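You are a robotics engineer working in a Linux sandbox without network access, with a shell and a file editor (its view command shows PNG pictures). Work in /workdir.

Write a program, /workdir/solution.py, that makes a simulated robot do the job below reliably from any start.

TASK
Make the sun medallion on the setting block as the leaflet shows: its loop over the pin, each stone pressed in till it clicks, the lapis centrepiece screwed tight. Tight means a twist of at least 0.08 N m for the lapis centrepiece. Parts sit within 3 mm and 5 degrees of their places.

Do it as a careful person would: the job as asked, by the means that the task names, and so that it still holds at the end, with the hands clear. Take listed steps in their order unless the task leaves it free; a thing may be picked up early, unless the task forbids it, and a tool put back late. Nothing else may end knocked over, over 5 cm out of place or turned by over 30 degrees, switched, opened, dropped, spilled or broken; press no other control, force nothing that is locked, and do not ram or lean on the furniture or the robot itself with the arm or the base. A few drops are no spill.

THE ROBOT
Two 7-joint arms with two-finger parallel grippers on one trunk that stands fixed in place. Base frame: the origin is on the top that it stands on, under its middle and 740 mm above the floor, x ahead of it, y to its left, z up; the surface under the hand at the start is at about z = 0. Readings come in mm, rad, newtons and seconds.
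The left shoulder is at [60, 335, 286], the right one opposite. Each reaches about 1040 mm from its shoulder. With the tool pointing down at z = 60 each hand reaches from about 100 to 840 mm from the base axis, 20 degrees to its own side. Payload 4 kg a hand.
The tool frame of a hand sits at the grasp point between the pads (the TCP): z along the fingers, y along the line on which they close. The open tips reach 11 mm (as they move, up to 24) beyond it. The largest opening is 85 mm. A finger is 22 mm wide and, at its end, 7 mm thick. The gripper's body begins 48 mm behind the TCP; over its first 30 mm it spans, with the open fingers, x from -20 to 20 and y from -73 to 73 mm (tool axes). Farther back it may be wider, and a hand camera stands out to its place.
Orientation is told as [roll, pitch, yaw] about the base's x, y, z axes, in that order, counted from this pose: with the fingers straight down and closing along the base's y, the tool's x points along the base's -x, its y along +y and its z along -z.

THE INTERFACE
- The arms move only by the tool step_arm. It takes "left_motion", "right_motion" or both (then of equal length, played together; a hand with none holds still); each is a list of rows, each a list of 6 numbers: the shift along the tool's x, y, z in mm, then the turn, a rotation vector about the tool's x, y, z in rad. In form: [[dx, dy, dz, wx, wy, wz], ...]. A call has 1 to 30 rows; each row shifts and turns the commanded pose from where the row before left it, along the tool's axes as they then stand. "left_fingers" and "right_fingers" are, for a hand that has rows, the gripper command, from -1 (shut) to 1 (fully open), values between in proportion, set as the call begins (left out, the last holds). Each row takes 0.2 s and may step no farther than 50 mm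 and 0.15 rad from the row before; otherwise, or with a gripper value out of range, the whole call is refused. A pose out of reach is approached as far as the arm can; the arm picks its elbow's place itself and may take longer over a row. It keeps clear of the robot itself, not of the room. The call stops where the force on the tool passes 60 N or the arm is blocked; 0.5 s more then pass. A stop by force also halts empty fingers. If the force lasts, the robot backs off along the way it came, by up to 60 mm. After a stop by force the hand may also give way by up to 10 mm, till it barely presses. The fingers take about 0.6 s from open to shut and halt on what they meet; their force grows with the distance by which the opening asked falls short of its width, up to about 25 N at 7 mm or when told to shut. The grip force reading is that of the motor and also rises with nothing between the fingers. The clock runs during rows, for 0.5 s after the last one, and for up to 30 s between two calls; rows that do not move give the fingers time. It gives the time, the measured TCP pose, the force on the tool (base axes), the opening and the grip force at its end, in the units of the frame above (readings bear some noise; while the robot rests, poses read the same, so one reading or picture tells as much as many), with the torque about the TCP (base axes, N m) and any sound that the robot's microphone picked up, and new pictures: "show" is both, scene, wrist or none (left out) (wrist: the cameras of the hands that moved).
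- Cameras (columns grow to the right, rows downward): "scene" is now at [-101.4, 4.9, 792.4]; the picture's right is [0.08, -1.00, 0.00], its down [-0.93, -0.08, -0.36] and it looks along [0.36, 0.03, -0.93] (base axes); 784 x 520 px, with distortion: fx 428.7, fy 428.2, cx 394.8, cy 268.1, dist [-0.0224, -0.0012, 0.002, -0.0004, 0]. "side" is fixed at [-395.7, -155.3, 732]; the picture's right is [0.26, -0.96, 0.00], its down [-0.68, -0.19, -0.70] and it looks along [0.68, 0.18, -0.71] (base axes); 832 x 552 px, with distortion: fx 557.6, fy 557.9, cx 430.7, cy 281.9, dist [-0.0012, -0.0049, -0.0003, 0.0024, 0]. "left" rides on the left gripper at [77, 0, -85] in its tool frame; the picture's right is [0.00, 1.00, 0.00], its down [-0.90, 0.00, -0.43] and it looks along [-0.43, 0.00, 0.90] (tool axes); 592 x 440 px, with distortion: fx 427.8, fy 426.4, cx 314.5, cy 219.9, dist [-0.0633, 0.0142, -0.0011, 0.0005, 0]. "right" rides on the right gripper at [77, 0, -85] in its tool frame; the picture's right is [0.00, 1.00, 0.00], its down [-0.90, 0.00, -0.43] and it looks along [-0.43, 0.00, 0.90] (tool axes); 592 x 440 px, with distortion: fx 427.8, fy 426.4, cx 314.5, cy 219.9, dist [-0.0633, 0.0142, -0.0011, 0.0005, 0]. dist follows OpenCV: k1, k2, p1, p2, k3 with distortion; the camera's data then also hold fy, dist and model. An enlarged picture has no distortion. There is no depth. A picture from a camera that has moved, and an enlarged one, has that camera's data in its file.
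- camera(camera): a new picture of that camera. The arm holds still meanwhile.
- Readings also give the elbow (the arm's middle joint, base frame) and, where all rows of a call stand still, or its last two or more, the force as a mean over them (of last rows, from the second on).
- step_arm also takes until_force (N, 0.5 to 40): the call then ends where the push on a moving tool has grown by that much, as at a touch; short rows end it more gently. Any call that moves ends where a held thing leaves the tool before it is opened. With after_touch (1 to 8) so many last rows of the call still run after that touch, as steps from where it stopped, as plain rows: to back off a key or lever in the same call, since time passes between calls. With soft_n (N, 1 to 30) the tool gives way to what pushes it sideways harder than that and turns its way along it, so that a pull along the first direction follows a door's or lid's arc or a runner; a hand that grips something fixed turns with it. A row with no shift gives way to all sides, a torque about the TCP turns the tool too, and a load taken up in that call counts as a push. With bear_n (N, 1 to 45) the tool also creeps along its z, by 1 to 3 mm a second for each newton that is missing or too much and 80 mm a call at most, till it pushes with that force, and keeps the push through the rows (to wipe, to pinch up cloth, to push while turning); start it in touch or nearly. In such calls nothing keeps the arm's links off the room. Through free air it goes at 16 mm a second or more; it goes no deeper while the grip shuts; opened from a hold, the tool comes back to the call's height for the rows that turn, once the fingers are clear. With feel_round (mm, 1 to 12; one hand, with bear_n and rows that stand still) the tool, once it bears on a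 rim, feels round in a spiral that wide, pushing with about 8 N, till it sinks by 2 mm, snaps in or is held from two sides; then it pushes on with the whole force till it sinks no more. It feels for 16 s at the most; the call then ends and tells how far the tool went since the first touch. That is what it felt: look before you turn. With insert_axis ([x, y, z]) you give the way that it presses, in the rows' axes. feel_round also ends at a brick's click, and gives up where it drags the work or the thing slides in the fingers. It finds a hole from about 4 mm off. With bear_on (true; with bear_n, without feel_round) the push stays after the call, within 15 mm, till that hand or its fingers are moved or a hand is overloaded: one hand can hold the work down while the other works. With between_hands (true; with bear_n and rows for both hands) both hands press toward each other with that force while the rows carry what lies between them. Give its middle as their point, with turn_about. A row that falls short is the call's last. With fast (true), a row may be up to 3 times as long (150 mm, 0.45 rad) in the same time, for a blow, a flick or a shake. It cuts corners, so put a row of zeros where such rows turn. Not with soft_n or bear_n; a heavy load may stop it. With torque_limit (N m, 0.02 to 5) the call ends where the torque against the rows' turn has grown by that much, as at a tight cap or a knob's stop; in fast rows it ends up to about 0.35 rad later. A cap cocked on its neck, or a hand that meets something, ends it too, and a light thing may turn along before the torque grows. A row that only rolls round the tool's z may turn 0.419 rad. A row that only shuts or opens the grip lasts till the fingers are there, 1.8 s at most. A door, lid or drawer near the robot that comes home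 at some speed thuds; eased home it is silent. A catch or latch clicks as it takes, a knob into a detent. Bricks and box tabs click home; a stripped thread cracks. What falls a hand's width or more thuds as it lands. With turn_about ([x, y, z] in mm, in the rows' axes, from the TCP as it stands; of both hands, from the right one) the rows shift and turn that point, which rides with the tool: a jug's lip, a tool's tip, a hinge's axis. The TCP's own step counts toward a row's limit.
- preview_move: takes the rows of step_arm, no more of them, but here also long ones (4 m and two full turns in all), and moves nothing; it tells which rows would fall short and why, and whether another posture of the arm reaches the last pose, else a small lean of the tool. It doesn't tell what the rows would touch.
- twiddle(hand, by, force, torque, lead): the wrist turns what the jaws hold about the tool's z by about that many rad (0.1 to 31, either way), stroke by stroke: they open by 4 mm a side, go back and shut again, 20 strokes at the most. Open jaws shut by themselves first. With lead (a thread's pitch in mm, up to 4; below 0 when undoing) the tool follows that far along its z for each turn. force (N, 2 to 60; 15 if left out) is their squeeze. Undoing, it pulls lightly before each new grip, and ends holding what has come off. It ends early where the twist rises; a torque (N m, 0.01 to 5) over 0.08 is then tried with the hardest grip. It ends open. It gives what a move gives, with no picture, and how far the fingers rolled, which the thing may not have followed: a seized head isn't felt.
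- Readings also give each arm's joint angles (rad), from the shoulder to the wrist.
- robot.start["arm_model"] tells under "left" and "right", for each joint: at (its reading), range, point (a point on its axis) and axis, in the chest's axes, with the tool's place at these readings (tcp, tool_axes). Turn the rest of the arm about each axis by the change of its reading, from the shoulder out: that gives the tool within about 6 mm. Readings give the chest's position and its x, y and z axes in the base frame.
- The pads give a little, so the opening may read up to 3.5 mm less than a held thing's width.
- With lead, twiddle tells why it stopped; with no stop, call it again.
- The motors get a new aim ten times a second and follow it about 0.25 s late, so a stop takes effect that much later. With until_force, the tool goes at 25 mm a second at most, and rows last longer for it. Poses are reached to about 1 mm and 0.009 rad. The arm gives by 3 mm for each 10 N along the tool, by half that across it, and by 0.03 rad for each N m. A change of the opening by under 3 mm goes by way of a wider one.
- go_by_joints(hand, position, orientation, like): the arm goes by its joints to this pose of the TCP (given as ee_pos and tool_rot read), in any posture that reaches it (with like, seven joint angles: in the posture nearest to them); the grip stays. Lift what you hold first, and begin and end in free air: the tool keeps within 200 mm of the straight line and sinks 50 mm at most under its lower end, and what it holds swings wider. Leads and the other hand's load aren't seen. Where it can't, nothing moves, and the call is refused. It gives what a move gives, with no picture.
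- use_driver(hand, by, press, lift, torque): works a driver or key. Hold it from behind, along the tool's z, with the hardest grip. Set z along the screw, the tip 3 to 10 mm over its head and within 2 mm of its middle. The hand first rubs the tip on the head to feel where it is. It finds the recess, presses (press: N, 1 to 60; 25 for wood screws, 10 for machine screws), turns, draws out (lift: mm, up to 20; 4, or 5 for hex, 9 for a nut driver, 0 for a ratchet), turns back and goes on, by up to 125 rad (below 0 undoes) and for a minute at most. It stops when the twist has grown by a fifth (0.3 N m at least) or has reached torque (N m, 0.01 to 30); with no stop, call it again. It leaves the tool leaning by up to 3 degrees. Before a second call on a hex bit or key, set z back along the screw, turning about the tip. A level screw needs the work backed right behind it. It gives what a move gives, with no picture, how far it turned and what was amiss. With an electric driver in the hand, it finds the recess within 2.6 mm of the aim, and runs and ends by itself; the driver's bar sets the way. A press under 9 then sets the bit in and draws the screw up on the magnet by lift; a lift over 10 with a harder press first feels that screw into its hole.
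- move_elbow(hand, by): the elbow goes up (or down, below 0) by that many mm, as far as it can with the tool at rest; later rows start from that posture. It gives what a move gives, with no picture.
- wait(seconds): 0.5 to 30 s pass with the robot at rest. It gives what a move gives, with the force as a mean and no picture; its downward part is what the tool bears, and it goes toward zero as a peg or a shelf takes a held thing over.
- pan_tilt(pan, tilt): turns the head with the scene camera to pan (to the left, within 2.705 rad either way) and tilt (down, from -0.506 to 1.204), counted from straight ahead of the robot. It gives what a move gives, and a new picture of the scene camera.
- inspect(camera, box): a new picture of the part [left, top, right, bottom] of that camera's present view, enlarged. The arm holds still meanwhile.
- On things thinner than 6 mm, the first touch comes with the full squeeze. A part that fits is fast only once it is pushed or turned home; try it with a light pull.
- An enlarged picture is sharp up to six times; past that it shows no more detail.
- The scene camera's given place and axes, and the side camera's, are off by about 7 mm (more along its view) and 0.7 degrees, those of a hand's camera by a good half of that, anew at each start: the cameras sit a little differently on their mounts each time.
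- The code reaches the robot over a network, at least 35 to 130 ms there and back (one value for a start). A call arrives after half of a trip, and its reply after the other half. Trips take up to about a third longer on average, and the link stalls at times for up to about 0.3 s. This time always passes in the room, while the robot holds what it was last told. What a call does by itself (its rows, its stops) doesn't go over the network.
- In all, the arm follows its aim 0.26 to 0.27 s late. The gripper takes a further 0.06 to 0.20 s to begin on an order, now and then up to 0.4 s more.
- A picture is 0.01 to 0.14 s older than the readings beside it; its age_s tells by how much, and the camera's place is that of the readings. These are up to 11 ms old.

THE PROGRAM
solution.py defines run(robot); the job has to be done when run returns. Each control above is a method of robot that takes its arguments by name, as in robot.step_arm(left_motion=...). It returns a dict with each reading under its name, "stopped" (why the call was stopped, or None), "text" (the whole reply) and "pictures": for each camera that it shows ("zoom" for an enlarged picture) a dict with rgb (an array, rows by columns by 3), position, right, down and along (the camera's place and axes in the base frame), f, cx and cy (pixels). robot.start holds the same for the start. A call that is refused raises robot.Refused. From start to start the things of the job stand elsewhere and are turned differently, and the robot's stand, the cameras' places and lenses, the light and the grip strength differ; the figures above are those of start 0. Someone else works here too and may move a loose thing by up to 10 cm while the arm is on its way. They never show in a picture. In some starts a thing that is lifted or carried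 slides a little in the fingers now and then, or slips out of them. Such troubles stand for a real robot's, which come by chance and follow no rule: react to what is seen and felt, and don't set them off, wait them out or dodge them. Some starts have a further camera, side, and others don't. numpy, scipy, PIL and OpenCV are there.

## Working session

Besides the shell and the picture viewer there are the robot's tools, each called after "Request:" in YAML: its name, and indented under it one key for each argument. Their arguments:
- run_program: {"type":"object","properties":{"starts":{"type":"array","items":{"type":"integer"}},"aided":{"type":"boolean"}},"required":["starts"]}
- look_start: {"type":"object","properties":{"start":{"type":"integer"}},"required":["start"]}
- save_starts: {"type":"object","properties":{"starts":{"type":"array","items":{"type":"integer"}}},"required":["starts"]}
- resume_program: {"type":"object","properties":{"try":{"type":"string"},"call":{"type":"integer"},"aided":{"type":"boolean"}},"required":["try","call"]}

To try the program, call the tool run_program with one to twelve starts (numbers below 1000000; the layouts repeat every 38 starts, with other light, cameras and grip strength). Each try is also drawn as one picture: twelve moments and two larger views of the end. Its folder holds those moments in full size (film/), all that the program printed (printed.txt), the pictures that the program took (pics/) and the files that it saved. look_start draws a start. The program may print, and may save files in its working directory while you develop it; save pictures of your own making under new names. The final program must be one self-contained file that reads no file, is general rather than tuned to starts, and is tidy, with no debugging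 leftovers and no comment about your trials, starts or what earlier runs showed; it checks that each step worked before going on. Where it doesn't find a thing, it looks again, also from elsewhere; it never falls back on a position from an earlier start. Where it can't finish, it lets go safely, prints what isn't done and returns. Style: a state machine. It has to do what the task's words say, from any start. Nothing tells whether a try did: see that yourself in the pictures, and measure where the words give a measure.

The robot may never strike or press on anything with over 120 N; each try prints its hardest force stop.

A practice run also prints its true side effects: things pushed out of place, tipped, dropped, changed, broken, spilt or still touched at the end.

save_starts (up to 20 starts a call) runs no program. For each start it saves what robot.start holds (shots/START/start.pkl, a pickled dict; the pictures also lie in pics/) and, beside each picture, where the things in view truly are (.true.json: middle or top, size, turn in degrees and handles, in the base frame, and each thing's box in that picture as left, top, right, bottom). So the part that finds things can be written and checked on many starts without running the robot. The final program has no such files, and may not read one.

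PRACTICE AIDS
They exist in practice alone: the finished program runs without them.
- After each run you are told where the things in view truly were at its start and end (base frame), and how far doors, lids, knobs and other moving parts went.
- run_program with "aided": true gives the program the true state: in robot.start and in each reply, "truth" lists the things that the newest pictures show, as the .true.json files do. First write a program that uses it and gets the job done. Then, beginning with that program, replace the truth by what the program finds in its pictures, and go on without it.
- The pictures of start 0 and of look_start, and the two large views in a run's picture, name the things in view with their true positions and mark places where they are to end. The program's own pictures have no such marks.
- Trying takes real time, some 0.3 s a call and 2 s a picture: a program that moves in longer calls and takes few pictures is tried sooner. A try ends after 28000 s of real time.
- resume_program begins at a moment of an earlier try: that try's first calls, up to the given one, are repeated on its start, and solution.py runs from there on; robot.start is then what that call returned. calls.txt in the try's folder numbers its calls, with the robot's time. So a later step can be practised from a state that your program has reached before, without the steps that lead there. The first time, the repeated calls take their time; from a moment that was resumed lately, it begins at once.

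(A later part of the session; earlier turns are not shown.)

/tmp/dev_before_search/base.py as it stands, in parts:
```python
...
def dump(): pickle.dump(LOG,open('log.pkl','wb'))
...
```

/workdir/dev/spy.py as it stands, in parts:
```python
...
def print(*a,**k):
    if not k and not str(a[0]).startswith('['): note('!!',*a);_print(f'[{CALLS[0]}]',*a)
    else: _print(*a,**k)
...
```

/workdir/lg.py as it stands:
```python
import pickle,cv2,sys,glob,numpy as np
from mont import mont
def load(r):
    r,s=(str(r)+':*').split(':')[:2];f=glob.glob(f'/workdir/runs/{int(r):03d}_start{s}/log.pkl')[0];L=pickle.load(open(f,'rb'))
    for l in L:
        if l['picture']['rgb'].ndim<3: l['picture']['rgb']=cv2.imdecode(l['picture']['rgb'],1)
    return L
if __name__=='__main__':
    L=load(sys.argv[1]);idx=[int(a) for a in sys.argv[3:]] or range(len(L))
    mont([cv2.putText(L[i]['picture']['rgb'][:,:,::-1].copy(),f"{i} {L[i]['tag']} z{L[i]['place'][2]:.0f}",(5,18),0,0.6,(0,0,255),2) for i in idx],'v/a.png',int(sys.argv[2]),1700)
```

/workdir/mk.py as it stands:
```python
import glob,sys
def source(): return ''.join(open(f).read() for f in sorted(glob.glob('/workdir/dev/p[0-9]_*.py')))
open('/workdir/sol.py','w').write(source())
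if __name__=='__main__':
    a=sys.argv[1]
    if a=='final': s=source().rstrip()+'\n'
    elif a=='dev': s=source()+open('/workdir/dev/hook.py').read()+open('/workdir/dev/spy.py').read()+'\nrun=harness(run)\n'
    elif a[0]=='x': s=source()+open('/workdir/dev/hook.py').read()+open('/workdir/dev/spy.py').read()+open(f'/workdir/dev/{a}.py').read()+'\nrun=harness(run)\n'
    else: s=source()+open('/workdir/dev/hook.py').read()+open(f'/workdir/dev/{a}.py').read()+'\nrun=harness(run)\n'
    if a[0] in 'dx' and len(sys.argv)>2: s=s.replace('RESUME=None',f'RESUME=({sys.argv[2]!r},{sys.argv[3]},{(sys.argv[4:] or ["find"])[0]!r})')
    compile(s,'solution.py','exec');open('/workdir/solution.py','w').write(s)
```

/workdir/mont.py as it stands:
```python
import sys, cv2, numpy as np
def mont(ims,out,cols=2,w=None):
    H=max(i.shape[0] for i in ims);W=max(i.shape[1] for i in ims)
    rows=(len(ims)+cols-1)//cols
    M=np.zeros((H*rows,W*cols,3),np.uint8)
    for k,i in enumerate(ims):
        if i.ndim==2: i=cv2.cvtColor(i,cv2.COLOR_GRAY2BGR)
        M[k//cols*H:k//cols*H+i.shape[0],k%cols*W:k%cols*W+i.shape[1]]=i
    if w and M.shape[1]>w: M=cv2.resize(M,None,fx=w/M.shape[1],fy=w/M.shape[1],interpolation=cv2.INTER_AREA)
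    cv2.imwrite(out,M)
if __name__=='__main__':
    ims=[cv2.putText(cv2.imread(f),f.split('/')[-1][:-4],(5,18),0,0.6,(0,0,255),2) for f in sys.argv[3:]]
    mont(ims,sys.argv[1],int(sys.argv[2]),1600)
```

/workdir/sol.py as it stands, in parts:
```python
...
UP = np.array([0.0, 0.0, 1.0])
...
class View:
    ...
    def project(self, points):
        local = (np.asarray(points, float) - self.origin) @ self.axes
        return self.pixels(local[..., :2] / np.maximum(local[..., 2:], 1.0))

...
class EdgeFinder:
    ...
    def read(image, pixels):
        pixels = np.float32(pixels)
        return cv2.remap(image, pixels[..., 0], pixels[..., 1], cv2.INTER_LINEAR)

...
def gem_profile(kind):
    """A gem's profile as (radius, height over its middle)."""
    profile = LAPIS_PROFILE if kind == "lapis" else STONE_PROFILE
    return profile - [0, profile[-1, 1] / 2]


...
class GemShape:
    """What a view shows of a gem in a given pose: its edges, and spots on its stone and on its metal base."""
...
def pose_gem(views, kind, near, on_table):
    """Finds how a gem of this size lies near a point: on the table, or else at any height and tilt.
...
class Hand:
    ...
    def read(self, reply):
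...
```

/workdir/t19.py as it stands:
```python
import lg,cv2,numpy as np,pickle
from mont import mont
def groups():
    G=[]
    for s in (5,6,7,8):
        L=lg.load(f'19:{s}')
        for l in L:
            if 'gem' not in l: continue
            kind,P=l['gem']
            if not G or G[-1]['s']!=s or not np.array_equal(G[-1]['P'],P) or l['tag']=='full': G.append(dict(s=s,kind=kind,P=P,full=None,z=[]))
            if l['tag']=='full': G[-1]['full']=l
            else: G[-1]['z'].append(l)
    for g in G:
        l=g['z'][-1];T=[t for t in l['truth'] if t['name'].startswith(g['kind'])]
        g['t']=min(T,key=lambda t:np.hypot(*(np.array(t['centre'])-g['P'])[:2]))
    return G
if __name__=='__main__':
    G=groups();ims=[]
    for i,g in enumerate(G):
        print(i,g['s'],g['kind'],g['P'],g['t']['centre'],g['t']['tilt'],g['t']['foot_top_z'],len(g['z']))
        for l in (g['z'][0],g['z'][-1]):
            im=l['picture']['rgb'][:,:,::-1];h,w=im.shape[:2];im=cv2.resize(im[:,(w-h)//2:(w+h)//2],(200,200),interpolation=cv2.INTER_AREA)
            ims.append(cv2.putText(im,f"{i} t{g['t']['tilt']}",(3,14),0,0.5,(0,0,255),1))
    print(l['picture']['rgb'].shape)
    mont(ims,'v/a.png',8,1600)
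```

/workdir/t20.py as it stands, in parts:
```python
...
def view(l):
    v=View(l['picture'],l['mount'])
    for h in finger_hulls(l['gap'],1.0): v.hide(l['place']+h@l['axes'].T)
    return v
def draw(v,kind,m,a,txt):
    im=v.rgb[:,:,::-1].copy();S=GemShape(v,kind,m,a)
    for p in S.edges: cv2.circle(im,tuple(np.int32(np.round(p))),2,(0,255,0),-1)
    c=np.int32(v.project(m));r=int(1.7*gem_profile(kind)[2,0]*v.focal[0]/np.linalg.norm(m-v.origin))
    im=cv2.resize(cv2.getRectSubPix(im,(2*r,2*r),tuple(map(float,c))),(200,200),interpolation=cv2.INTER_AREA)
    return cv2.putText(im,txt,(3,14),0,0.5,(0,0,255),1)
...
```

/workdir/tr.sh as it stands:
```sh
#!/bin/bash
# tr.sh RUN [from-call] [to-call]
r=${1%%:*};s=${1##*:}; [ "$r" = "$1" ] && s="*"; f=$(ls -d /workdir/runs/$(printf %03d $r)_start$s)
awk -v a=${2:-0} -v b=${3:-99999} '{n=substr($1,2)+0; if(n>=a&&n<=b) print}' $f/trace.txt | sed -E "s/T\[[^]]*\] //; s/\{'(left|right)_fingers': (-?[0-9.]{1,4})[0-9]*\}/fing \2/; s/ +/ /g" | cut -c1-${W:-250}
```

View /workdir/v/a.png

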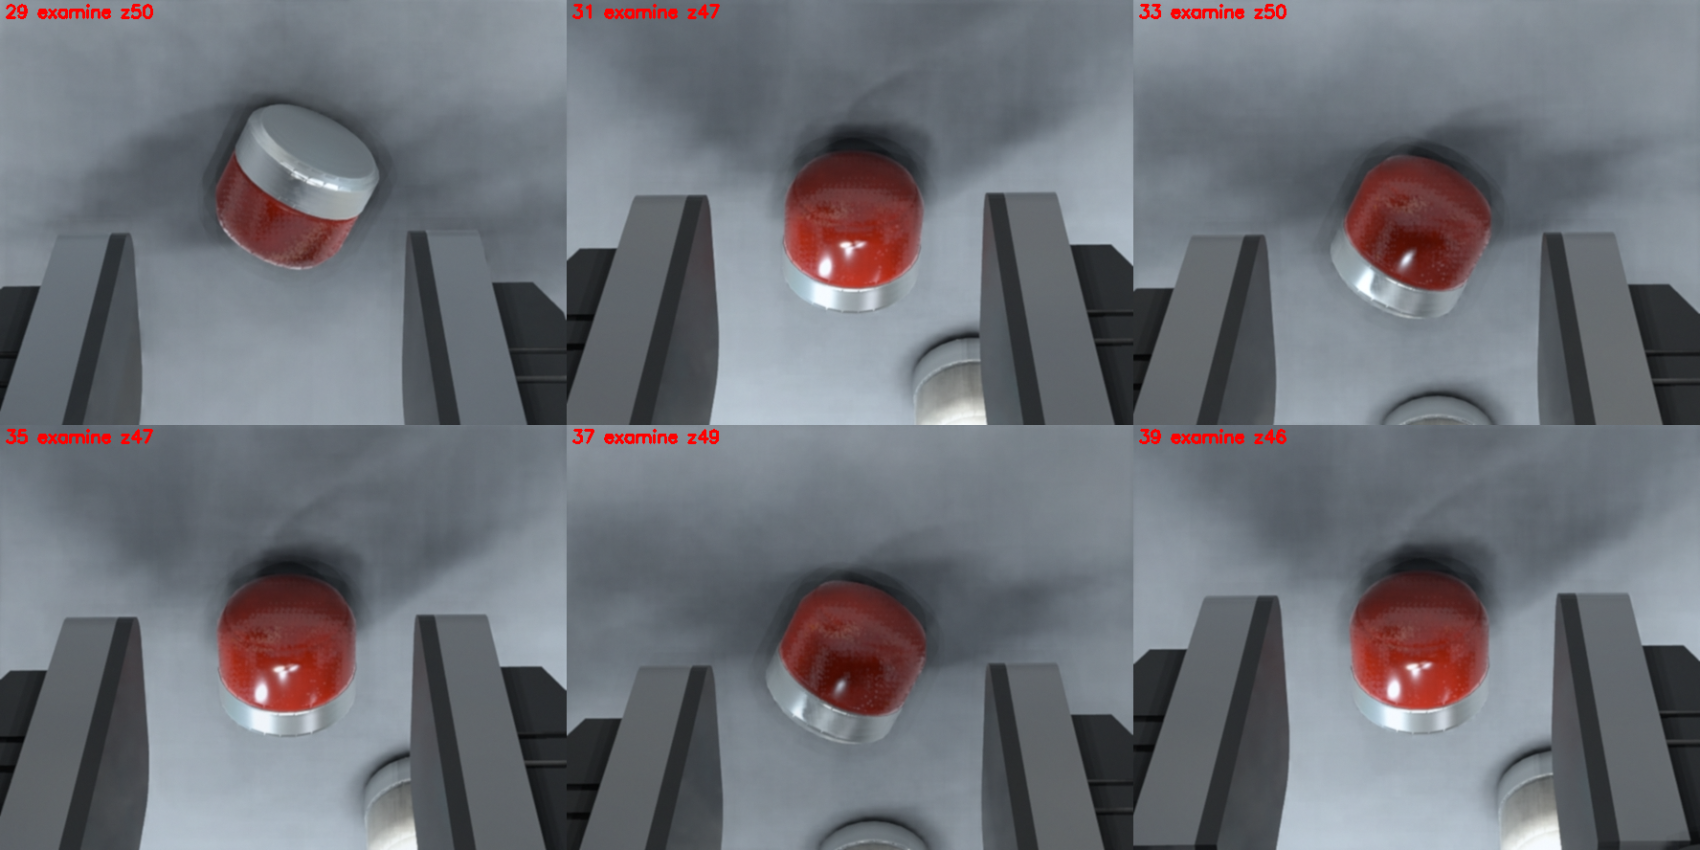

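```bash
cd /workdir && W=170 ./tr.sh 28:30 240 300 | grep -v "step_\|find_gems\| pic " | head -70
```

```text
[243] go_by l t467.3 p[418.3, -1.6, 109.5] r[0.002, 0.002, -2.618] F[-0.4, -0.4, 0.1] g15.7/36.1 q7 -1.267 
[245] DROP howlite off [-16.85 -66.9 ] -> (array([420., -1., 53.]), array([-15.46, -66.06, 7. ]), 0, 18.0)
[245] !! Setback: dropped
[245] == recover ('howlite', -67.5)
[248] == search_block ('howlite', -67.5)
[250] go_by l t480.8 p[460.2, 65.5, 134.8] r[0.003, -0.001, -1.559] F[-1.1, -0.8, 0.9] g85.2/0.1 q7 -2.166 
[253] go_by l t486.8 p[450.6, 113.5, 194.8] r[0.003, 0.0, -2.959] F[-0.6, 0.1, -0.1] g85.2/0.0 q7 -0.693 
[256] go_by l t492.3 p[458.1, 75.2, 130.3] r[0.002, -0.004, 1.931] F[-0.7, 0.0, 0.3] g85.2/0.0 q7 0.632 
[259] go_by l t497.8 p[395.8, 93.4, 185.1] r[-0.001, -0.002, 0.53] F[-0.1, 1.1, -0.1] g85.2/0.0 q7 1.981 
[261] > find_stray [417.46 -0.94 57. ]
[261] > pose_gem ([420.18 -1.23 51.73] [ 0. 0. -1.] 0.611 howlite)
[261] == take_stray ('howlite', -67.5) <<run_path>.Part object at 0x7fb21dedef90>
[261] == approach ('howlite', -67.5)
[261] > choose_grip left [416.71 -3.23 74.48] [ 0. 0. 30.] gap 24.0
[263] go_by l t510.2 p[416.5, -3.3, 154.3] r[-0.002, 0.002, 0.522] F[0.0, 0.2, -0.1] g24.4/0.1 q7 1.864 
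[263] > choose_grip left [416.71 -3.23 74.48] [ 0. 0. 30.] gap 24.0
[263] == grasp ('howlite', -67.5)
[265] > fit_gem ([420.26 -1.63 51.73] 0.547)
[268] == put_down ('howlite', -67.5)
[269] go_by l t520.2 p[416.0, -3.0, 214.8] r[-0.002, 0.002, 0.522] F[0.1, 0.1, -0.2] g15.6/36.8 q7 1.859 
[270] go_by l t523.7 p[413.0, 201.0, 101.4] r[0.005, 1.15, 1.056] F[-0.2, -0.4, -0.4] g15.6/36.7 q7 2.683 
[274] == approach ('howlite', -67.5)
[274] > choose_grip left [401.21 177.17 26.85] [ 0. -8.59 75. ] gap 27.0
[275] go_by l t532.2 p[413.0, 201.5, 161.6] r[-0.152, 1.138, 0.883] F[0.5, 0.5, 0.8] g27.7/0.1 q7 2.681 
[276] go_by l t537.3 p[397.8, 165.5, 106.0] r[0.0, -0.15, 1.305] F[-0.3, 0.4, -0.3] g27.7/0.0 q7 1.171 
[277] > choose_grip left [406.7 184.97 26.85] [ 0. -8.59 75. ] gap 27.0
[277] == grasp ('howlite', -67.5)
[279] > pose_gem ([406.47 190.08 8. ] [0.44 0.9 0. ] 0.588 howlite)
[280] == approach ('howlite', -67.5)
[280] > choose_grip left [409.78 196.87 26.85] [ 0. -8.59 -115.99] gap 27.0
[281] go_by l t549.1 p[414.7, 207.7, 105.9] r[-0.005, -0.148, -2.023] F[-1.1, 0.0, -0.2] g27.7/0.0 q7 -1.211 
[282] > choose_grip left [408.39 192.91 26.85] [ 0. -8.59 -115.99] gap 27.0
[282] == grasp ('howlite', -67.5)
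[284] > pose_gem ([406.17 188.81 7.5 ] [0. 0. 1.] 0.594 howlite)
[285] == approach ('howlite', -67.5)
[285] > choose_grip left [406.17 188.81 29.38] [ 0. 0. -135.] gap 27.0
[286] go_by l t554.6 p[405.9, 189.0, 109.5] r[-0.003, 0.002, -2.355] F[0.4, -0.2, 0.5] g27.7/0.1 q7 -1.166 
[287] > choose_grip left [404.75 187.29 29.38] [ 0. 0. -135.] gap 27.0
[287] == grasp ('howlite', -67.5)
[289] > pose_gem ([405.84 188.38 8. ] [0.5 0.87 0. ] 0.499 howlite)
[290] == approach ('howlite', -67.5)
[290] > choose_grip left [409.62 194.92 26.85] [ 0. -8.59 -120. ] gap 27.0
[291] go_by l t560.2 p[416.1, 205.1, 106.2] r[0.002, -0.147, -2.091] F[0.1, 0.1, -0.2] g27.7/0.1 q7 -1.166 
[292] > choose_grip left [408.92 193.1 26.85] [ 0. -8.59 -120. ] gap 27.0
[292] == grasp ('howlite', -67.5)
[294] > pose_gem ([405.95 188.67 7.5 ] [0. 0. 1.] 0.615 howlite)
[295] == approach ('howlite', -67.5)
[295] > choose_grip left [405.95 188.67 29.38] [ 0. 0. -135.] gap 27.0
[296] go_by l t565.9 p[405.7, 188.8, 109.8] r[0.002, -0.005, -2.36] F[0.7, 0.0, 0.7] g27.7/0.0 q7 -1.159 
[297] > choose_grip left [405.04 187.2 29.38] [ 0. 0. -135.] gap 27.0
[297] == grasp ('howlite', -67.5)
[299] > pose_gem ([405.84 188.8 8. ] [0.5 0.87 0. ] 0.547 howlite)
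[300] == approach ('howlite', -67.5)
[300] > choose_grip left [409.62 195.34 26.85] [ 0. -8.59 -120. ] gap 27.0
```

```bash
cd /workdir && W=170 ./tr.sh 28:2 84 240 | grep -v "find_gems\|go_by" | awk '!/step_/ || /touch|fing/' | cut -c1-170 | awk 'NR<=40 || /^\[(19[0-9]|2[0-9][0-9])\]/' | head -130
```

```text
[85] step_ l t174.9 p[410.9, 60.0, 109.7] r[0.004, -0.002, -1.18] F[-0.1, -1.1, -0.9] g30.3/0.1 q7 -2.59 fing -0.29 
[86] pic 23 drop
[86] DROP carnelian off [-24.79 -5. ] -> (array([413., 65., 57.]), array([-22.18, 0.02, 11. ]), 121, 161.0)
[86] !! Setback: dropped
[86] == recover ('carnelian', 22.5)
[87] step_ l t177.2 p[410.9, 60.0, 109.7] r[0.004, -0.002, -1.18] F[0.1, -0.2, 0.6] g0.4/22.1 q7 -2.59 fing -1.0 
[89] == search_block ('carnelian', 22.5)
[90] step_ l t183.0 p[410.5, 59.7, 113.4] r[-0.002, 0.0, -1.18] F[1.4, -0.1, -0.2] g85.0/0.0 q7 -2.587 fing 1.0 
[93] pic 24 look_from
[96] pic 25 look_from
[99] pic 26 look_from
[102] pic 27 look_from
[102] > find_stray [413.18 66.98 61. ]
[102] > pose_gem ([413.99 66.17 58.28] [ 0.22 0.9 -0.37] 0.579 carnelian)
[102] == take_stray ('carnelian', 22.5) <<run_path>.Part object at 0x7efeca54eb70>
[102] == approach ('carnelian', 22.5)
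[102] > choose_grip None
[102] !! Setback: there is no room to grip the carnelian
[102] == recover ('carnelian', 22.5)
[102] == search_block ('carnelian', 22.5)
[103] step_ l t211.2 p[395.8, 93.7, 184.9] r[-0.002, -0.002, 0.525] F[-0.1, -0.1, -0.6] g85.0/0.0 q7 1.983 fing 1.0 
[106] pic 28 look_from
[109] pic 29 look_from
[112] pic 30 look_from
[115] pic 31 look_from
[115] > find_stray [413.18 66.98 61. ]
[115] > pose_gem ([413.7 66.17 57.7 ] [ 0.22 0.9 -0.37] 0.592 carnelian)
[115] == take_stray ('carnelian', 22.5) <<run_path>.Part object at 0x7efeca5a3230>
[115] == approach ('carnelian', 22.5)
[115] > choose_grip None
[115] !! Setback: there is no room to grip the carnelian
[115] == recover ('carnelian', 22.5)
[115] == search_block ('carnelian', 22.5)
[116] step_ l t238.2 p[459.8, 67.7, 135.1] r[-0.001, 0.0, -1.458] F[-0.6, -0.2, -0.6] g85.0/0.0 q7 -2.246 fing 1.0 
[119] pic 32 look_from
[122] pic 33 look_from
[125] pic 34 look_from
[128] pic 35 look_from
[128] > find_stray [413.18 66.98 61. ]
[128] > pose_gem ([413.99 66.17 58.28] [ 0.22 0.9 -0.37] 0.568 carnelian)
[190] pic 54 look_from
[193] pic 55 look_from
[193] > find_stray [413.18 66.98 61. ]
[193] > pose_gem ([414.28 66.17 57.41] [ 0.22 0.9 -0.37] 0.555 carnelian)
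[193] == take_stray ('carnelian', 22.5) <<run_path>.Part object at 0x7efeca0f2690>
[193] == approach ('carnelian', 22.5)
[193] > choose_grip None
[193] !! Setback: there is no room to grip the carnelian
[193] == recover ('carnelian', 22.5)
[193] == search_block ('carnelian', 22.5)
[194] step_ l t403.2 p[454.3, 81.3, 134.8] r[0.0, 0.004, -0.862] F[-0.3, 0.0, 0.2] g85.0/0.0 q7 -2.812 fing 1.0 
[197] pic 56 look_from
[200] pic 57 look_from
[203] pic 58 look_from
[206] pic 59 look_from
[206] > find_stray [413.18 66.98 61. ]
[206] > pose_gem ([414.28 65.88 55.73] [0. 0. 1.] 0.571 carnelian)
[206] == take_stray ('carnelian', 22.5) <<run_path>.Part object at 0x7efeca0f2c90>
[206] == approach ('carnelian', 22.5)
[206] > choose_grip left [414.28 65.88 78.78] [0. 0. 0.] gap 27.0
[207] step_ l t430.6 p[387.0, 56.4, 184.8] r[-0.002, 0.002, 1.33] F[0.1, -0.1, -0.2] g28.1/0.0 q7 1.103 fing -0.36 
[208] > choose_grip left [414.28 65.88 78.78] [0. 0. 0.] gap 27.0
[208] == grasp ('carnelian', 22.5)
[209] step_ l t437.2 p[414.0, 66.8, 99.2] r[0.0, 0.004, -0.003] F[-0.6, 0.4, -0.1] g28.1/0.1 q7 2.475 fing -0.36 
[210] pic 60 examine
[210] > fit_gem ([414.2 65.32 55.73] 0.358)
[212] step_ l t442.2 p[414.4, 64.7, 79.7] r[0.0, 0.004, -0.003] F[1.5, 0.4, 0.9] g15.3/27.2 q7 2.464 fing -1.0 
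[213] == carry_gem ('carnelian', 22.5)
[214] == press_stone ('carnelian', 22.5)
[216] pic 61 misfit
[216] > fit_plate ([435.32 64.6 46. ] [0. 0. 0.11] 0.884)
[216] > fit_gem ([469.94 79.68 65.13] 0.424)
[216] > misfit [-1.02 -1.09 0. ]
[218] step_ l t454.8 p[468.5, 77.4, 79.5] r[0.002, -0.002, 1.827] F[-0.6, -0.7, 1.2] g15.2/27.8 q7 0.745 {'until_force': 6.0} stopped in row 7 (left hand): touch 
[218] > foot_height 2.03
[219] step_ l t456.5 p[469.0, 77.5, 78.4] r[0.002, -0.004, 1.829] F[-0.7, 0.8, 0.6] g14.9/27.6 q7 0.745 {'until_force': 14.0} stopped in row 5 (left hand): touch 
[220] step_ l t458.7 p[469.0, 77.5, 78.4] r[0.002, -0.003, 1.836] F[0.0, -0.6, 0.4] g21.4/0.1 q7 0.738 fing -0.48 
[222] step_ l t462.1 p[468.6, 76.7, 111.7] r[0.003, -0.003, 1.836] F[0.2, 0.2, 0.7] g0.0/23.0 q7 0.737 fing -1.0 
[224] step_ l t466.0 p[469.5, 79.2, 88.6] r[0.003, -0.005, 1.836] F[0.2, 0.8, 1.2] g0.0/17.9 q7 0.737 {'until_force': 3.0} stopped in row 13 (left hand): touch 
[225] step_ l t467.7 p[469.8, 78.7, 88.6] r[0.003, -0.003, 1.836] F[-0.1, -0.4, 0.8] g0.0/17.5 q7 0.737 {'until_force': 12.0} stopped in row 6 (left hand): touch 
[226] > press_on 0.90
[227] step_ l t470.7 p[469.2, 78.6, 117.9] r[0.0, -0.002, 1.836] F[0.7, -0.9, 0.2] g0.0/22.8 q7 0.735 fing -1.0 
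[229] step_ l t474.6 p[469.0, 77.8, 88.6] r[0.0, -0.002, 1.836] F[0.4, 0.5, 2.1] g0.0/19.1 q7 0.73 {'until_force': 3.0} stopped in row 12 (left hand): touch 
[230] step_ l t476.8 p[469.0, 77.3, 88.6] r[0.002, -0.002, 1.836] F[-0.7, 1.2, 2.7] g0.0/18.2 q7 0.728 {'until_force': 22.0} stopped in row 8 (left hand): touch 
[231] > press_on 0.90
[231] !! A stone gives no click.
[231] == inspect ('carnelian', -22.5)
[232] step_ l t480.4 p[469.3, 78.9, 117.4] r[0.0, -0.002, 1.836] F[-0.3, 0.5, -0.5] g85.2/0.1 q7 0.73 fing 1.0 
[235] pic 62 look_from
[235] > fit_plate ([436.15 64.51 46. ] [0. 0. 0.01] 0.96)
[235] > kind_at carnelian
[235] == approach ('carnelian', -22.5)
[235] > choose_grip left [355.16 -95.17 29.38] [ 0. 0. 15.] gap 27.0
[236] step_ l t488.3 p[398.6, 98.0, 184.8] r[-0.001, -0.002, 0.428] F[0.4, -0.1, -0.3] g26.3/0.1 q7 2.091 fing -0.36 
[238] pic 63 look_round
[238] > choose_grip left [353.91 -93.48 29.38] [ 0. 0. 15.] gap 27.0
[238] == grasp ('carnelian', -22.5)
[239] step_ l t492.3 p[354.7, -93.6, 48.5] r[0.0, 0.004, 0.26] F[1.0, -1.0, 0.6] g26.9/0.0 q7 1.913 fing -0.36 
[240] pic 64 examine
[240] > pose_gem ([354.42 -93.19 7.5 ] [0. 0. 1.] 1.011 carnelian)
```

```bash
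cd /workdir && W=175 ./tr.sh 28:33 88 156 | grep -v "find_gems\|go_by\| pic " | awk '!/step_/ || /touch/' | head -60; W=175 ./tr.sh 28:36 | grep "DROP\|!!"
```

```text
[89] == search_block ('carnelian', 22.5)
[102] > find_stray [451.06 -31.25 61. ]
[102] > pose_gem ([450.48 -31.83 57.41] [-0.85 0.53 0. ] 0.694 carnelian)
[102] == take_stray ('carnelian', 22.5) <<run_path>.Part object at 0x7f5bc9b3a4e0>
[102] == approach ('carnelian', 22.5)
[102] > choose_grip left [453.66 -26.74 78.78] [ 0. 0. 58.01] gap 26.0
[104] > choose_grip left [453.66 -26.74 78.78] [ 0. 0. 58.01] gap 26.0
[104] == grasp ('carnelian', 22.5)
[106] > fit_gem ([450. -31.59 57.41] 0.778)
[107] step_ l t230.9 p[452.9, -26.9, 82.7] r[0.004, -0.002, 1.012] F[0.1, 0.9, 1.1] g26.3/0.2 q7 1.375 {'until_force': 4.0} stopped in row 11 (left hand): touch 
[107] !! Setback: the fingers met something on the way to the carnelian
[107] == recover ('carnelian', 22.5)
[108] == approach ('carnelian', 22.5)
[108] > choose_grip right [453.18 -26.5 78.78] [ 0. 0. 58.01] gap 26.0
[111] > choose_grip right [453.18 -26.5 78.78] [ 0. 0. 58.01] gap 26.0
[111] == grasp ('carnelian', 22.5)
[113] > fit_gem ([450.72 -31.43 57.41] 0.788)
[114] step_ r t259.3 p[453.4, -26.5, 82.7] r[0.0, 0.004, 1.017] F[-0.7, 0.0, 0.6] g26.5/0.0 q7 -2.747 {'until_force': 4.0} stopped in row 11 (right hand): touch 
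[114] !! Setback: the fingers met something on the way to the carnelian
[114] == recover ('carnelian', 22.5)
[115] == approach ('carnelian', 22.5)
[115] > choose_grip left [453.9 -26.34 78.78] [ 0. 0. -121.99] gap 26.0
[117] > choose_grip left [453.9 -26.34 78.78] [ 0. 0. -121.99] gap 26.0
[117] == grasp ('carnelian', 22.5)
[119] > fit_gem ([450.48 -32.15 57.41] 0.765)
[120] step_ l t280.3 p[453.6, -27.0, 82.8] r[-0.003, 0.0, -2.129] F[0.0, 0.1, 1.2] g26.3/0.2 q7 -1.735 {'until_force': 4.0} stopped in row 11 (left hand): touch 
[120] !! Setback: the fingers met something on the way to the carnelian
[120] == recover ('carnelian', 22.5)
[121] == approach ('carnelian', 22.5)
[121] > choose_grip right [455.57 -35.33 78.78] [ 0. 0. -31.99] gap 26.0
[123] > choose_grip right [455.57 -35.33 78.78] [ 0. 0. -31.99] gap 26.0
[123] == grasp ('carnelian', 22.5)
[125] > fit_gem ([450.88 -31.83 57.41] 0.786)
[126] step_ r t303.9 p[455.1, -35.3, 82.1] r[-0.004, 0.0, -0.557] F[0.5, -0.9, 0.3] g26.9/0.1 q7 1.911 {'until_force': 4.0} stopped in row 11 (right hand): touch 
[126] !! Setback: the fingers met something on the way to the carnelian
[126] == recover ('carnelian', 22.5)
[127] == approach ('carnelian', 22.5)
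[127] > choose_grip right [454.06 -26.74 78.78] [ 0. 0. -121.99] gap 26.0
[128] > choose_grip right [454.06 -26.74 78.78] [ 0. 0. -121.99] gap 26.0
[128] == grasp ('carnelian', 22.5)
[130] > fit_gem ([450.08 -32.15 57.41] 0.784)
[131] step_ r t317.2 p[453.4, -28.8, 82.5] r[-0.004, 0.001, -2.129] F[1.1, -0.3, 1.4] g26.4/0.1 q7 0.354 {'until_force': 4.0} stopped in row 11 (right hand): touch 
[131] !! Setback: the fingers met something on the way to the carnelian
[131] == recover ('carnelian', 22.5)
[132] == approach ('carnelian', 22.5)
[132] > choose_grip left [455.17 -35.33 78.78] [ 0. 0. 148.01] gap 26.0
[134] > choose_grip left [455.17 -35.33 78.78] [ 0. 0. 148.01] gap 26.0
[134] == grasp ('carnelian', 22.5)
[136] > fit_gem ([449.76 -31.67 57.41] 0.671)
[137] step_ l t333.8 p[455.2, -34.4, 82.8] r[0.002, -0.003, 2.581] F[-0.8, 0.4, 1.6] g26.3/0.0 q7 -0.185 {'until_force': 4.0} stopped in row 11 (left hand): touch 
[137] !! Setback: the fingers met something on the way to the carnelian
[137] == recover ('carnelian', 22.5)
[138] == approach ('carnelian', 22.5)
[138] > choose_grip left [452.94 -26.58 78.78] [ 0. 0. 58.01] gap 26.0
[139] > choose_grip left [452.94 -26.58 78.78] [ 0. 0. 58.01] gap 26.0
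[139] == grasp ('carnelian', 22.5)
[141] > fit_gem ([449.92 -31.43 57.41] 0.815)
[142] step_ l t346.7 p[454.1, -26.5, 82.7] r[0.002, 0.002, 1.014] F[-0.5, 0.6, 1.3] g26.3/0.5 q7 1.381 {'until_force': 4.0} stopped in row 11 (left hand): touch 
[142] !! Setback: the fingers met something on the way to the carnelian
[142] == recover ('carnelian', 22.5)
[36] !! Setback: the plate isn't where it was
[61] DROP plate off [-1.89 6.13] -> (array([436., -31., 61.]), array([ 1.51, 4.15, 15. ]), 5, -94.0)
[61] !! Setback: dropped
[104] DROP carnelian off [32.79 -5.07] -> (array([468., -4., 57.]), array([33.51, 31.15, 11. ]), 90, 148.0)
[104] !! Setback: dropped
[172] DROP howlite off [-18.15 -4.4 ] -> (array([417., -39., 56.]), array([-17.49, -3.85, 10. ]), 0, 72.0)
[172] !! Setback: dropped
[227] DROP turquoise off [-11.61 17.72] -> (array([419., -19., 58.]), array([-15.49, 16.15, 12. ]), 76, -120.0)
[227] !! Setback: dropped
[307] !! A stone gives no click.
[335] DROP amethyst off [-84.06 -26.44] -> (array([357., -62., 7.]), array([-77.49, -26.85, -39. ]), 0, 104.0)
[335] !! Setback: dropped
[408] DROP lapis off [-33.58 45.59] -> (array([399., 10., 59.]), array([-35.49, 45.15, 13. ]), 1, -18.0)
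[408] !! Setback: dropped
[457] !! The medallion is finished.
```

```bash
cd /workdir && W=175 ./tr.sh 28:36 227 270 | grep -v "find_gems\|go_by\| pic " | awk '!/step_/ || /touch|fing -1/' | head -50; W=175 ./tr.sh 28:33 | grep "DROP\|!!" | tail -12
```

```text
[227] DROP turquoise off [-11.61 17.72] -> (array([419., -19., 58.]), array([-15.49, 16.15, 12. ]), 76, -120.0)
[227] !! Setback: dropped
[227] == recover ('turquoise', 112.5)
[228] step_ r t474.6 p[422.4, -17.3, 111.1] r[-0.005, -0.002, 0.511] F[0.5, 0.4, 0.2] g0.1/23.9 q7 2.896 fing -1.0 
[229] == search_block ('turquoise', 112.5)
[242] > find_stray [418.49 -19.15 61. ]
[242] > pose_gem ([419.01 -20.25 57.99] [0. 0. 1.] 0.724 turquoise)
[242] == take_stray ('turquoise', 112.5) <<run_path>.Part object at 0x7fb1c9e57ad0>
[242] == approach ('turquoise', 112.5)
[242] > choose_grip right [419.01 -20.25 81.37] [ 0. 0. -60.] gap 27.0
[244] > choose_grip right [419.01 -20.25 81.37] [ 0. 0. -60.] gap 27.0
[244] == grasp ('turquoise', 112.5)
[246] > fit_gem ([419.73 -20.01 57.99] 0.626)
[248] step_ r t531.8 p[419.9, -20.0, 81.8] r[0.0, 0.0, -1.047] F[-0.8, 0.0, 0.4] g17.7/28.7 q7 1.379 fing -1.0 
[249] == carry_gem ('turquoise', 112.5)
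[250] == press_stone ('turquoise', 112.5)
[252] > fit_plate ([435. -35.55 46. ] [ 0. 0. -0.25] 0.81)
[252] > fit_gem ([421.98 0.14 65.59] 0.624)
[252] > misfit [-0.76 -2.01 0. ]
[254] step_ r t543.8 p[420.8, -2.7, 81.8] r[-0.002, -0.002, -2.627] F[-1.0, 0.5, 0.7] g17.7/29.0 q7 -0.209 {'until_force': 6.0} stopped in row 6 (right hand): touch 
[254] > foot_height 4.49
[255] step_ r t545.7 p[421.0, -2.3, 81.5] r[-0.002, 0.002, -2.627] F[0.2, -0.1, 1.0] g17.7/28.6 q7 -0.211 {'until_force': 14.0} stopped in row 5 (right hand): touch 
[258] step_ r t551.3 p[420.6, -3.5, 113.1] r[-0.002, 0.002, -2.627] F[-0.7, -0.4, -0.2] g0.0/22.9 q7 -0.213 fing -1.0 
[260] step_ r t555.3 p[420.9, -1.8, 88.5] r[-0.002, 0.002, -2.627] F[0.1, 0.0, 0.5] g0.0/19.0 q7 -0.215 {'until_force': 3.0} stopped in row 12 (right hand): touch 
[261] step_ r t556.8 p[421.3, -1.9, 88.3] r[-0.002, 0.002, -2.627] F[-1.2, -0.9, 1.7] g0.0/19.2 q7 -0.215 {'until_force': 12.0} stopped in row 5 (right hand): touch 
[262] > press_on 0.80
[263] step_ r t559.9 p[420.7, -2.6, 117.1] r[-0.002, 0.002, -2.627] F[-0.1, -0.2, 0.3] g0.0/22.4 q7 -0.215 fing -1.0 
[265] step_ r t565.9 p[448.9, -1.9, 87.8] r[-0.002, -0.002, 2.883] F[-0.7, -0.9, 0.2] g0.0/22.2 q7 -0.949 {'until_force': 3.0} stopped in row 12 (right hand): touch 
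[266] step_ r t567.6 p[448.8, -1.9, 87.8] r[-0.002, -0.002, 2.883] F[-1.1, 0.7, 0.7] g0.0/18.9 q7 -0.949 {'until_force': 12.0} stopped in row 6 (right hand): touch 
[267] > press_on 0.10
[268] step_ r t570.7 p[448.3, -1.3, 118.4] r[-0.002, -0.002, 2.883] F[-0.2, -0.2, -0.6] g0.0/22.3 q7 -0.951 fing -1.0 
[270] step_ r t576.7 p[467.8, -21.5, 87.7] r[-0.002, -0.002, 2.103] F[-0.8, 0.6, 0.4] g0.0/22.7 q7 -1.665 {'until_force': 3.0} stopped in row 13 (right hand): touch 
[120] !! Setback: the fingers met something on the way to the carnelian
[126] !! Setback: the fingers met something on the way to the carnelian
[131] !! Setback: the fingers met something on the way to the carnelian
[137] !! Setback: the fingers met something on the way to the carnelian
[142] !! Setback: the fingers met something on the way to the carnelian
[148] !! Setback: the fingers met something on the way to the carnelian
[220] DROP howlite off [ 1.43 15.82] -> (array([415., 36., 8.]), array([-20.06, 71.25, -38. ]), 90, -97.0)
[220] !! Setback: dropped
[263] !! Setback: there is no room to grip the howlite
[276] !! Setback: there is no room to grip the howlite
[426] !! Stopping: no howlite was found
[426] !! Not done: howlite, turquoise, turquoise, amethyst, amethyst, lapis
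```

```bash
cd /workdir && cat dev/p2_vision.py | sed -n 1,265p | grep -n "def \|^class " ; sed -n '/^def find_stray/,/^def [a-z_]*(/p' dev/p2_vision.py; cat t34.py | head -30; W=100 ./tr.sh 28:36 229 246 | grep pic
```

```text
3:class View:
6:    def __init__(self, picture, mount=None):
18:    def grey(self):
21:    def set_mount(self, mount):
25:    def pixels(self, slopes):
35:    def project(self, points):
39:    def hide(self, corners):
50:    def hide_balls(self, balls):
59:    def sees(self, pixels, border=2):
65:    def from_above(self, middle, half, z, step):
77:def sample(image, pixels):
81:def tint(colours, grey):
87:def has_hue(red, blue, hue, strength, spread=23):
92:def table_grey(colours, seen=None):
100:def ring_kernel(inner, outer, step):
107:def share(mask, inner, outer, step):
114:class Leaflet:
117:    def __init__(self, foot, facing):
121:    def corners(self, margin=0.0):
127:def find_leaflet(view, block):
133:    def paper_share(poses, inset):
152:def find_block(view, middle, half):
163:def plate_shape(x, y):
175:def brass_mask(colours, grey):
182:def find_plate(view, middle, half, z=0.0):
209:def find_gems(view, middle, half, step):
247:def find_stray(views, block, radius):
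def find_stray(views, block, radius):
    """The middle of a thing of this radius on the block that shows neither brass nor brown from any side, or None."""
    step, half = 1.0, 80
    middles = block + 17 * UP + grid((70, 70, 10), 2.0, np.eye(3))
    middles = middles[level_distance(middles, block) < BLOCK_RADIUS]
    odd, seen_by = [], []
    for view in views:
        colours, seen, places = view.from_above(block, half, BLOCK_TOP + 2, step)
        red, blue, bright = tint(colours, view.grey)
        seen &= level_distance(places, block) < BLOCK_RADIUS - 2
        warm = (red - blue > 0.13) & ~has_hue(red, blue, HUES["carnelian"], 0.6)
        behind = view.origin + (middles - view.origin) * ((places[0, 0, 2] - view.origin[2]) / (middles[:, 2:] - view.origin[2]))
        cells = ((behind - block)[:, :2] + half) / step
        odd.append(sample(share(seen & ~warm & (bright > -1.3), 0, radius, step), cells))
        seen_by.append(sample(share(seen, 0, radius, step), cells))
    scores = (np.sum(odd, 0) - 1.5 * np.subtract(seen_by, odd).max(0)) / (np.sum(seen_by, 0) + 0.6)
    return middles[scores.argmax()] if scores.max() > 0.3 else None


import mk,pickle,sys,glob
import sol
from sol import *
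from t11 import Fake
np.set_printoptions(precision=2,suppress=True,linewidth=200)
def _rich(o,memo):
    if isinstance(o,dict) and '__class' in o:
        if id(o) not in memo:
            x=memo[id(o)]=object.__new__(getattr(sol,o['__class']));x.__dict__.update({k:_rich(v,memo) for k,v in o.items() if k!='__class'})
        return memo[id(o)]
    if isinstance(o,list): return [_rich(v,memo) for v in o]
    return o
def job_at(run,s,call):
    d=f'/workdir/runs/{run:03d}_start{s}';robot=Fake(pickle.load(open(d+'/first.pkl','rb')))
    class U(pickle.Unpickler):
        def persistent_load(s,i): return robot
    job=_rich(U(open(f'{d}/job{call}.pkl','rb')).load(),{});new=Job(robot)
    for o,n in [(job,new),(job.room,new.room)]+list(zip(job.hands,new.hands)):
        for k,v in n.__dict__.items(): o.__dict__.setdefault(k,v)
    return job
if __name__=='__main__':
    job=job_at(24,0,84)
    for p in job.room.loose: print(p.kind,p.place,p.doubt,p.sightings)
    job.steps.pop(0)
    p=[p for p in job.room.loose if p.kind=='howlite' and p.place[0]<0]
    for p in p:
        print(job.choose_grip(p))
[233] pic 55 look_from
[236] pic 56 look_from
[239] pic 57 look_from
[242] pic 58 look_from
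[246] pic 59 examine
```

```bash
cd /workdir && cat > t43.py <<'EOF'
import mk,glob,re,pickle,os,sys,time
from t20 import *
import lg
def cases():
    if os.path.exists('onblock.pkl'): return pickle.load(open('onblock.pkl','rb'))
    out=[]
    for d in sorted(glob.glob('runs/0*_start*')):
        if not os.path.exists(d+'/trace.txt'): continue
        T=open(d+'/trace.txt').read().split('\n')
        if not any('find_stray [' in t for t in T): continue
        L=lg.load(d[5:8]+':'+d.split('start')[1]);pics=[];seen=set()
        for t in T:
            m=re.search(r'== search_block \(\'(\w+)',t)
            if m: kind=m[1];pics=[]
            m=re.search(r'pic (\d+) (look_from|look_at_block)',t)
            if m: pics.append(int(m[1]))
            m=re.search(r'find_stray \[(.*)\]',t)
            if m and pics:
                near=np.array(m[1].split(),float);tr=L[pics[-1]]['truth']
                if not tr: continue
                c=[x for x in tr if kind in x['name']]
                if not c: continue
                x=min(c,key=lambda x:np.linalg.norm(np.array(x['centre'])-near))
                if np.linalg.norm(np.array(x['centre'])-near)>12 or tuple(x['centre']) in seen: continue
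                seen.add(tuple(x['centre']))
                out.append(dict(d=d,kind=kind,near=near,t=x,L=[L[i] for i in pics[-4:]]))
    pickle.dump(out,open('onblock.pkl','wb'));return out
if __name__=='__main__':
    ims=[]
    for i,c in enumerate(cases()):
        V=[view(l) for l in c['L']];t0=time.time();m,a,sc,k=pose_gem(V,c['kind'],c['near'],False)
        print(i,c['d'][5:],c['kind'],'true tilt',c['t']['tilt'],'| err',m-c['t']['centre'],f'tilt {np.degrees(np.arccos(a[2])):.0f} fit {sc:.2f} {time.time()-t0:.1f}s')
        if str(i) in sys.argv[1:]: ims+=[draw(v,c['kind'],m,a,str(i)) for v in V]
    if ims: mont(ims,'v/a.png',8,1600)
EOF
python3 t43.py
```

```text
0 028_start1 howlite true tilt 174 | err [-0.65  0.54  1.02] tilt 180 fit 0.67 5.2s
1 028_start2 carnelian true tilt 121 | err [0.99 1.17 1.28] tilt 112 fit 0.58 5.4s
2 028_start30 carnelian true tilt 170 | err [0.88 0.58 0.73] tilt 180 fit 0.63 5.6s
3 028_start30 howlite true tilt 0 | err [ 0.18 -0.23 -1.27] tilt 180 fit 0.61 5.8s
4 028_start33 carnelian true tilt 90 | err [-0.52  0.17  0.41] tilt 90 fit 0.69 4.7s
5 028_start36 carnelian true tilt 90 | err [-0.7  -0.34  0.9 ] tilt 90 fit 0.67 4.6s
6 028_start36 howlite true tilt 0 | err [0.3  0.14 0.6 ] tilt 0 fit 0.64 4.6s
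7 028_start36 turquoise true tilt 76 | err [ 0.01 -1.25 -0.01] tilt 0 fit 0.72 4.5s
8 028_start36 lapis true tilt 1 | err [0.59 0.24 1.48] tilt 0 fit 0.82 4.5s
```

```bash
cd /workdir && python3 t43.py 1 3 6 7 >/dev/null
```

```text
(no output)
```

View /workdir/v/a.png

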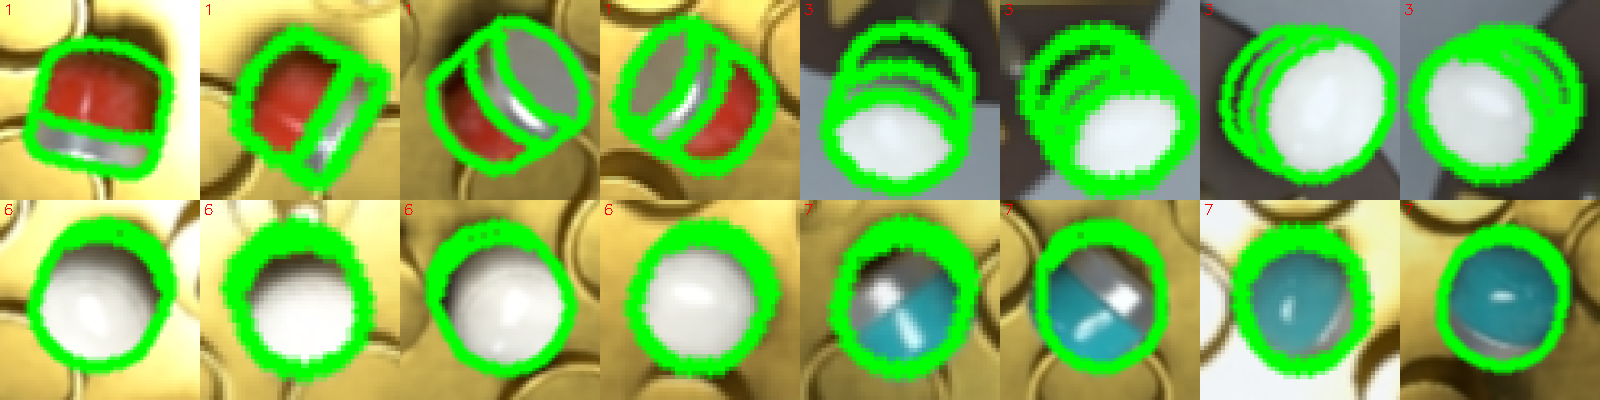

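```bash
cd /workdir && cat > t44.py <<'EOF'
from t20 import *
import lg,re
ims=[]
for s in (69,40):
    L=lg.load(f'29:{s}');T=open(f'runs/029_start{s}/trace.txt').read()
    for m in list(re.finditer(r'pic (\d+) examine\n\[\d+\]\s+> pose_gem \(\[(.*?)\] \[(.*?)\] (\S+) (\w+)\)',T))[::2]:
        l=L[int(m[1])];v=view(l);mid=np.array(m[2].split(),float);im=v.rgb[:,:,::-1].copy();S=GemShape(v,m[5],mid,UP)
        for p in S.edges: cv2.circle(im,tuple(np.int32(np.round(p))),1,(0,255,0),-1)
        c=np.int32(v.project(mid));r=int(1.45*gem_profile(m[5])[2,0]*v.focal[0]/np.linalg.norm(mid-v.origin))
        ims.append(cv2.putText(cv2.resize(cv2.getRectSubPix(im,(2*r,2*r),tuple(map(float,c))),(300,300)),m[5]+m[4],(3,14),0,0.5,(0,0,255),1))
mont(ims,'v/a.png',5,1500)
EOF
python3 t44.py
```

```text
(no output)
```

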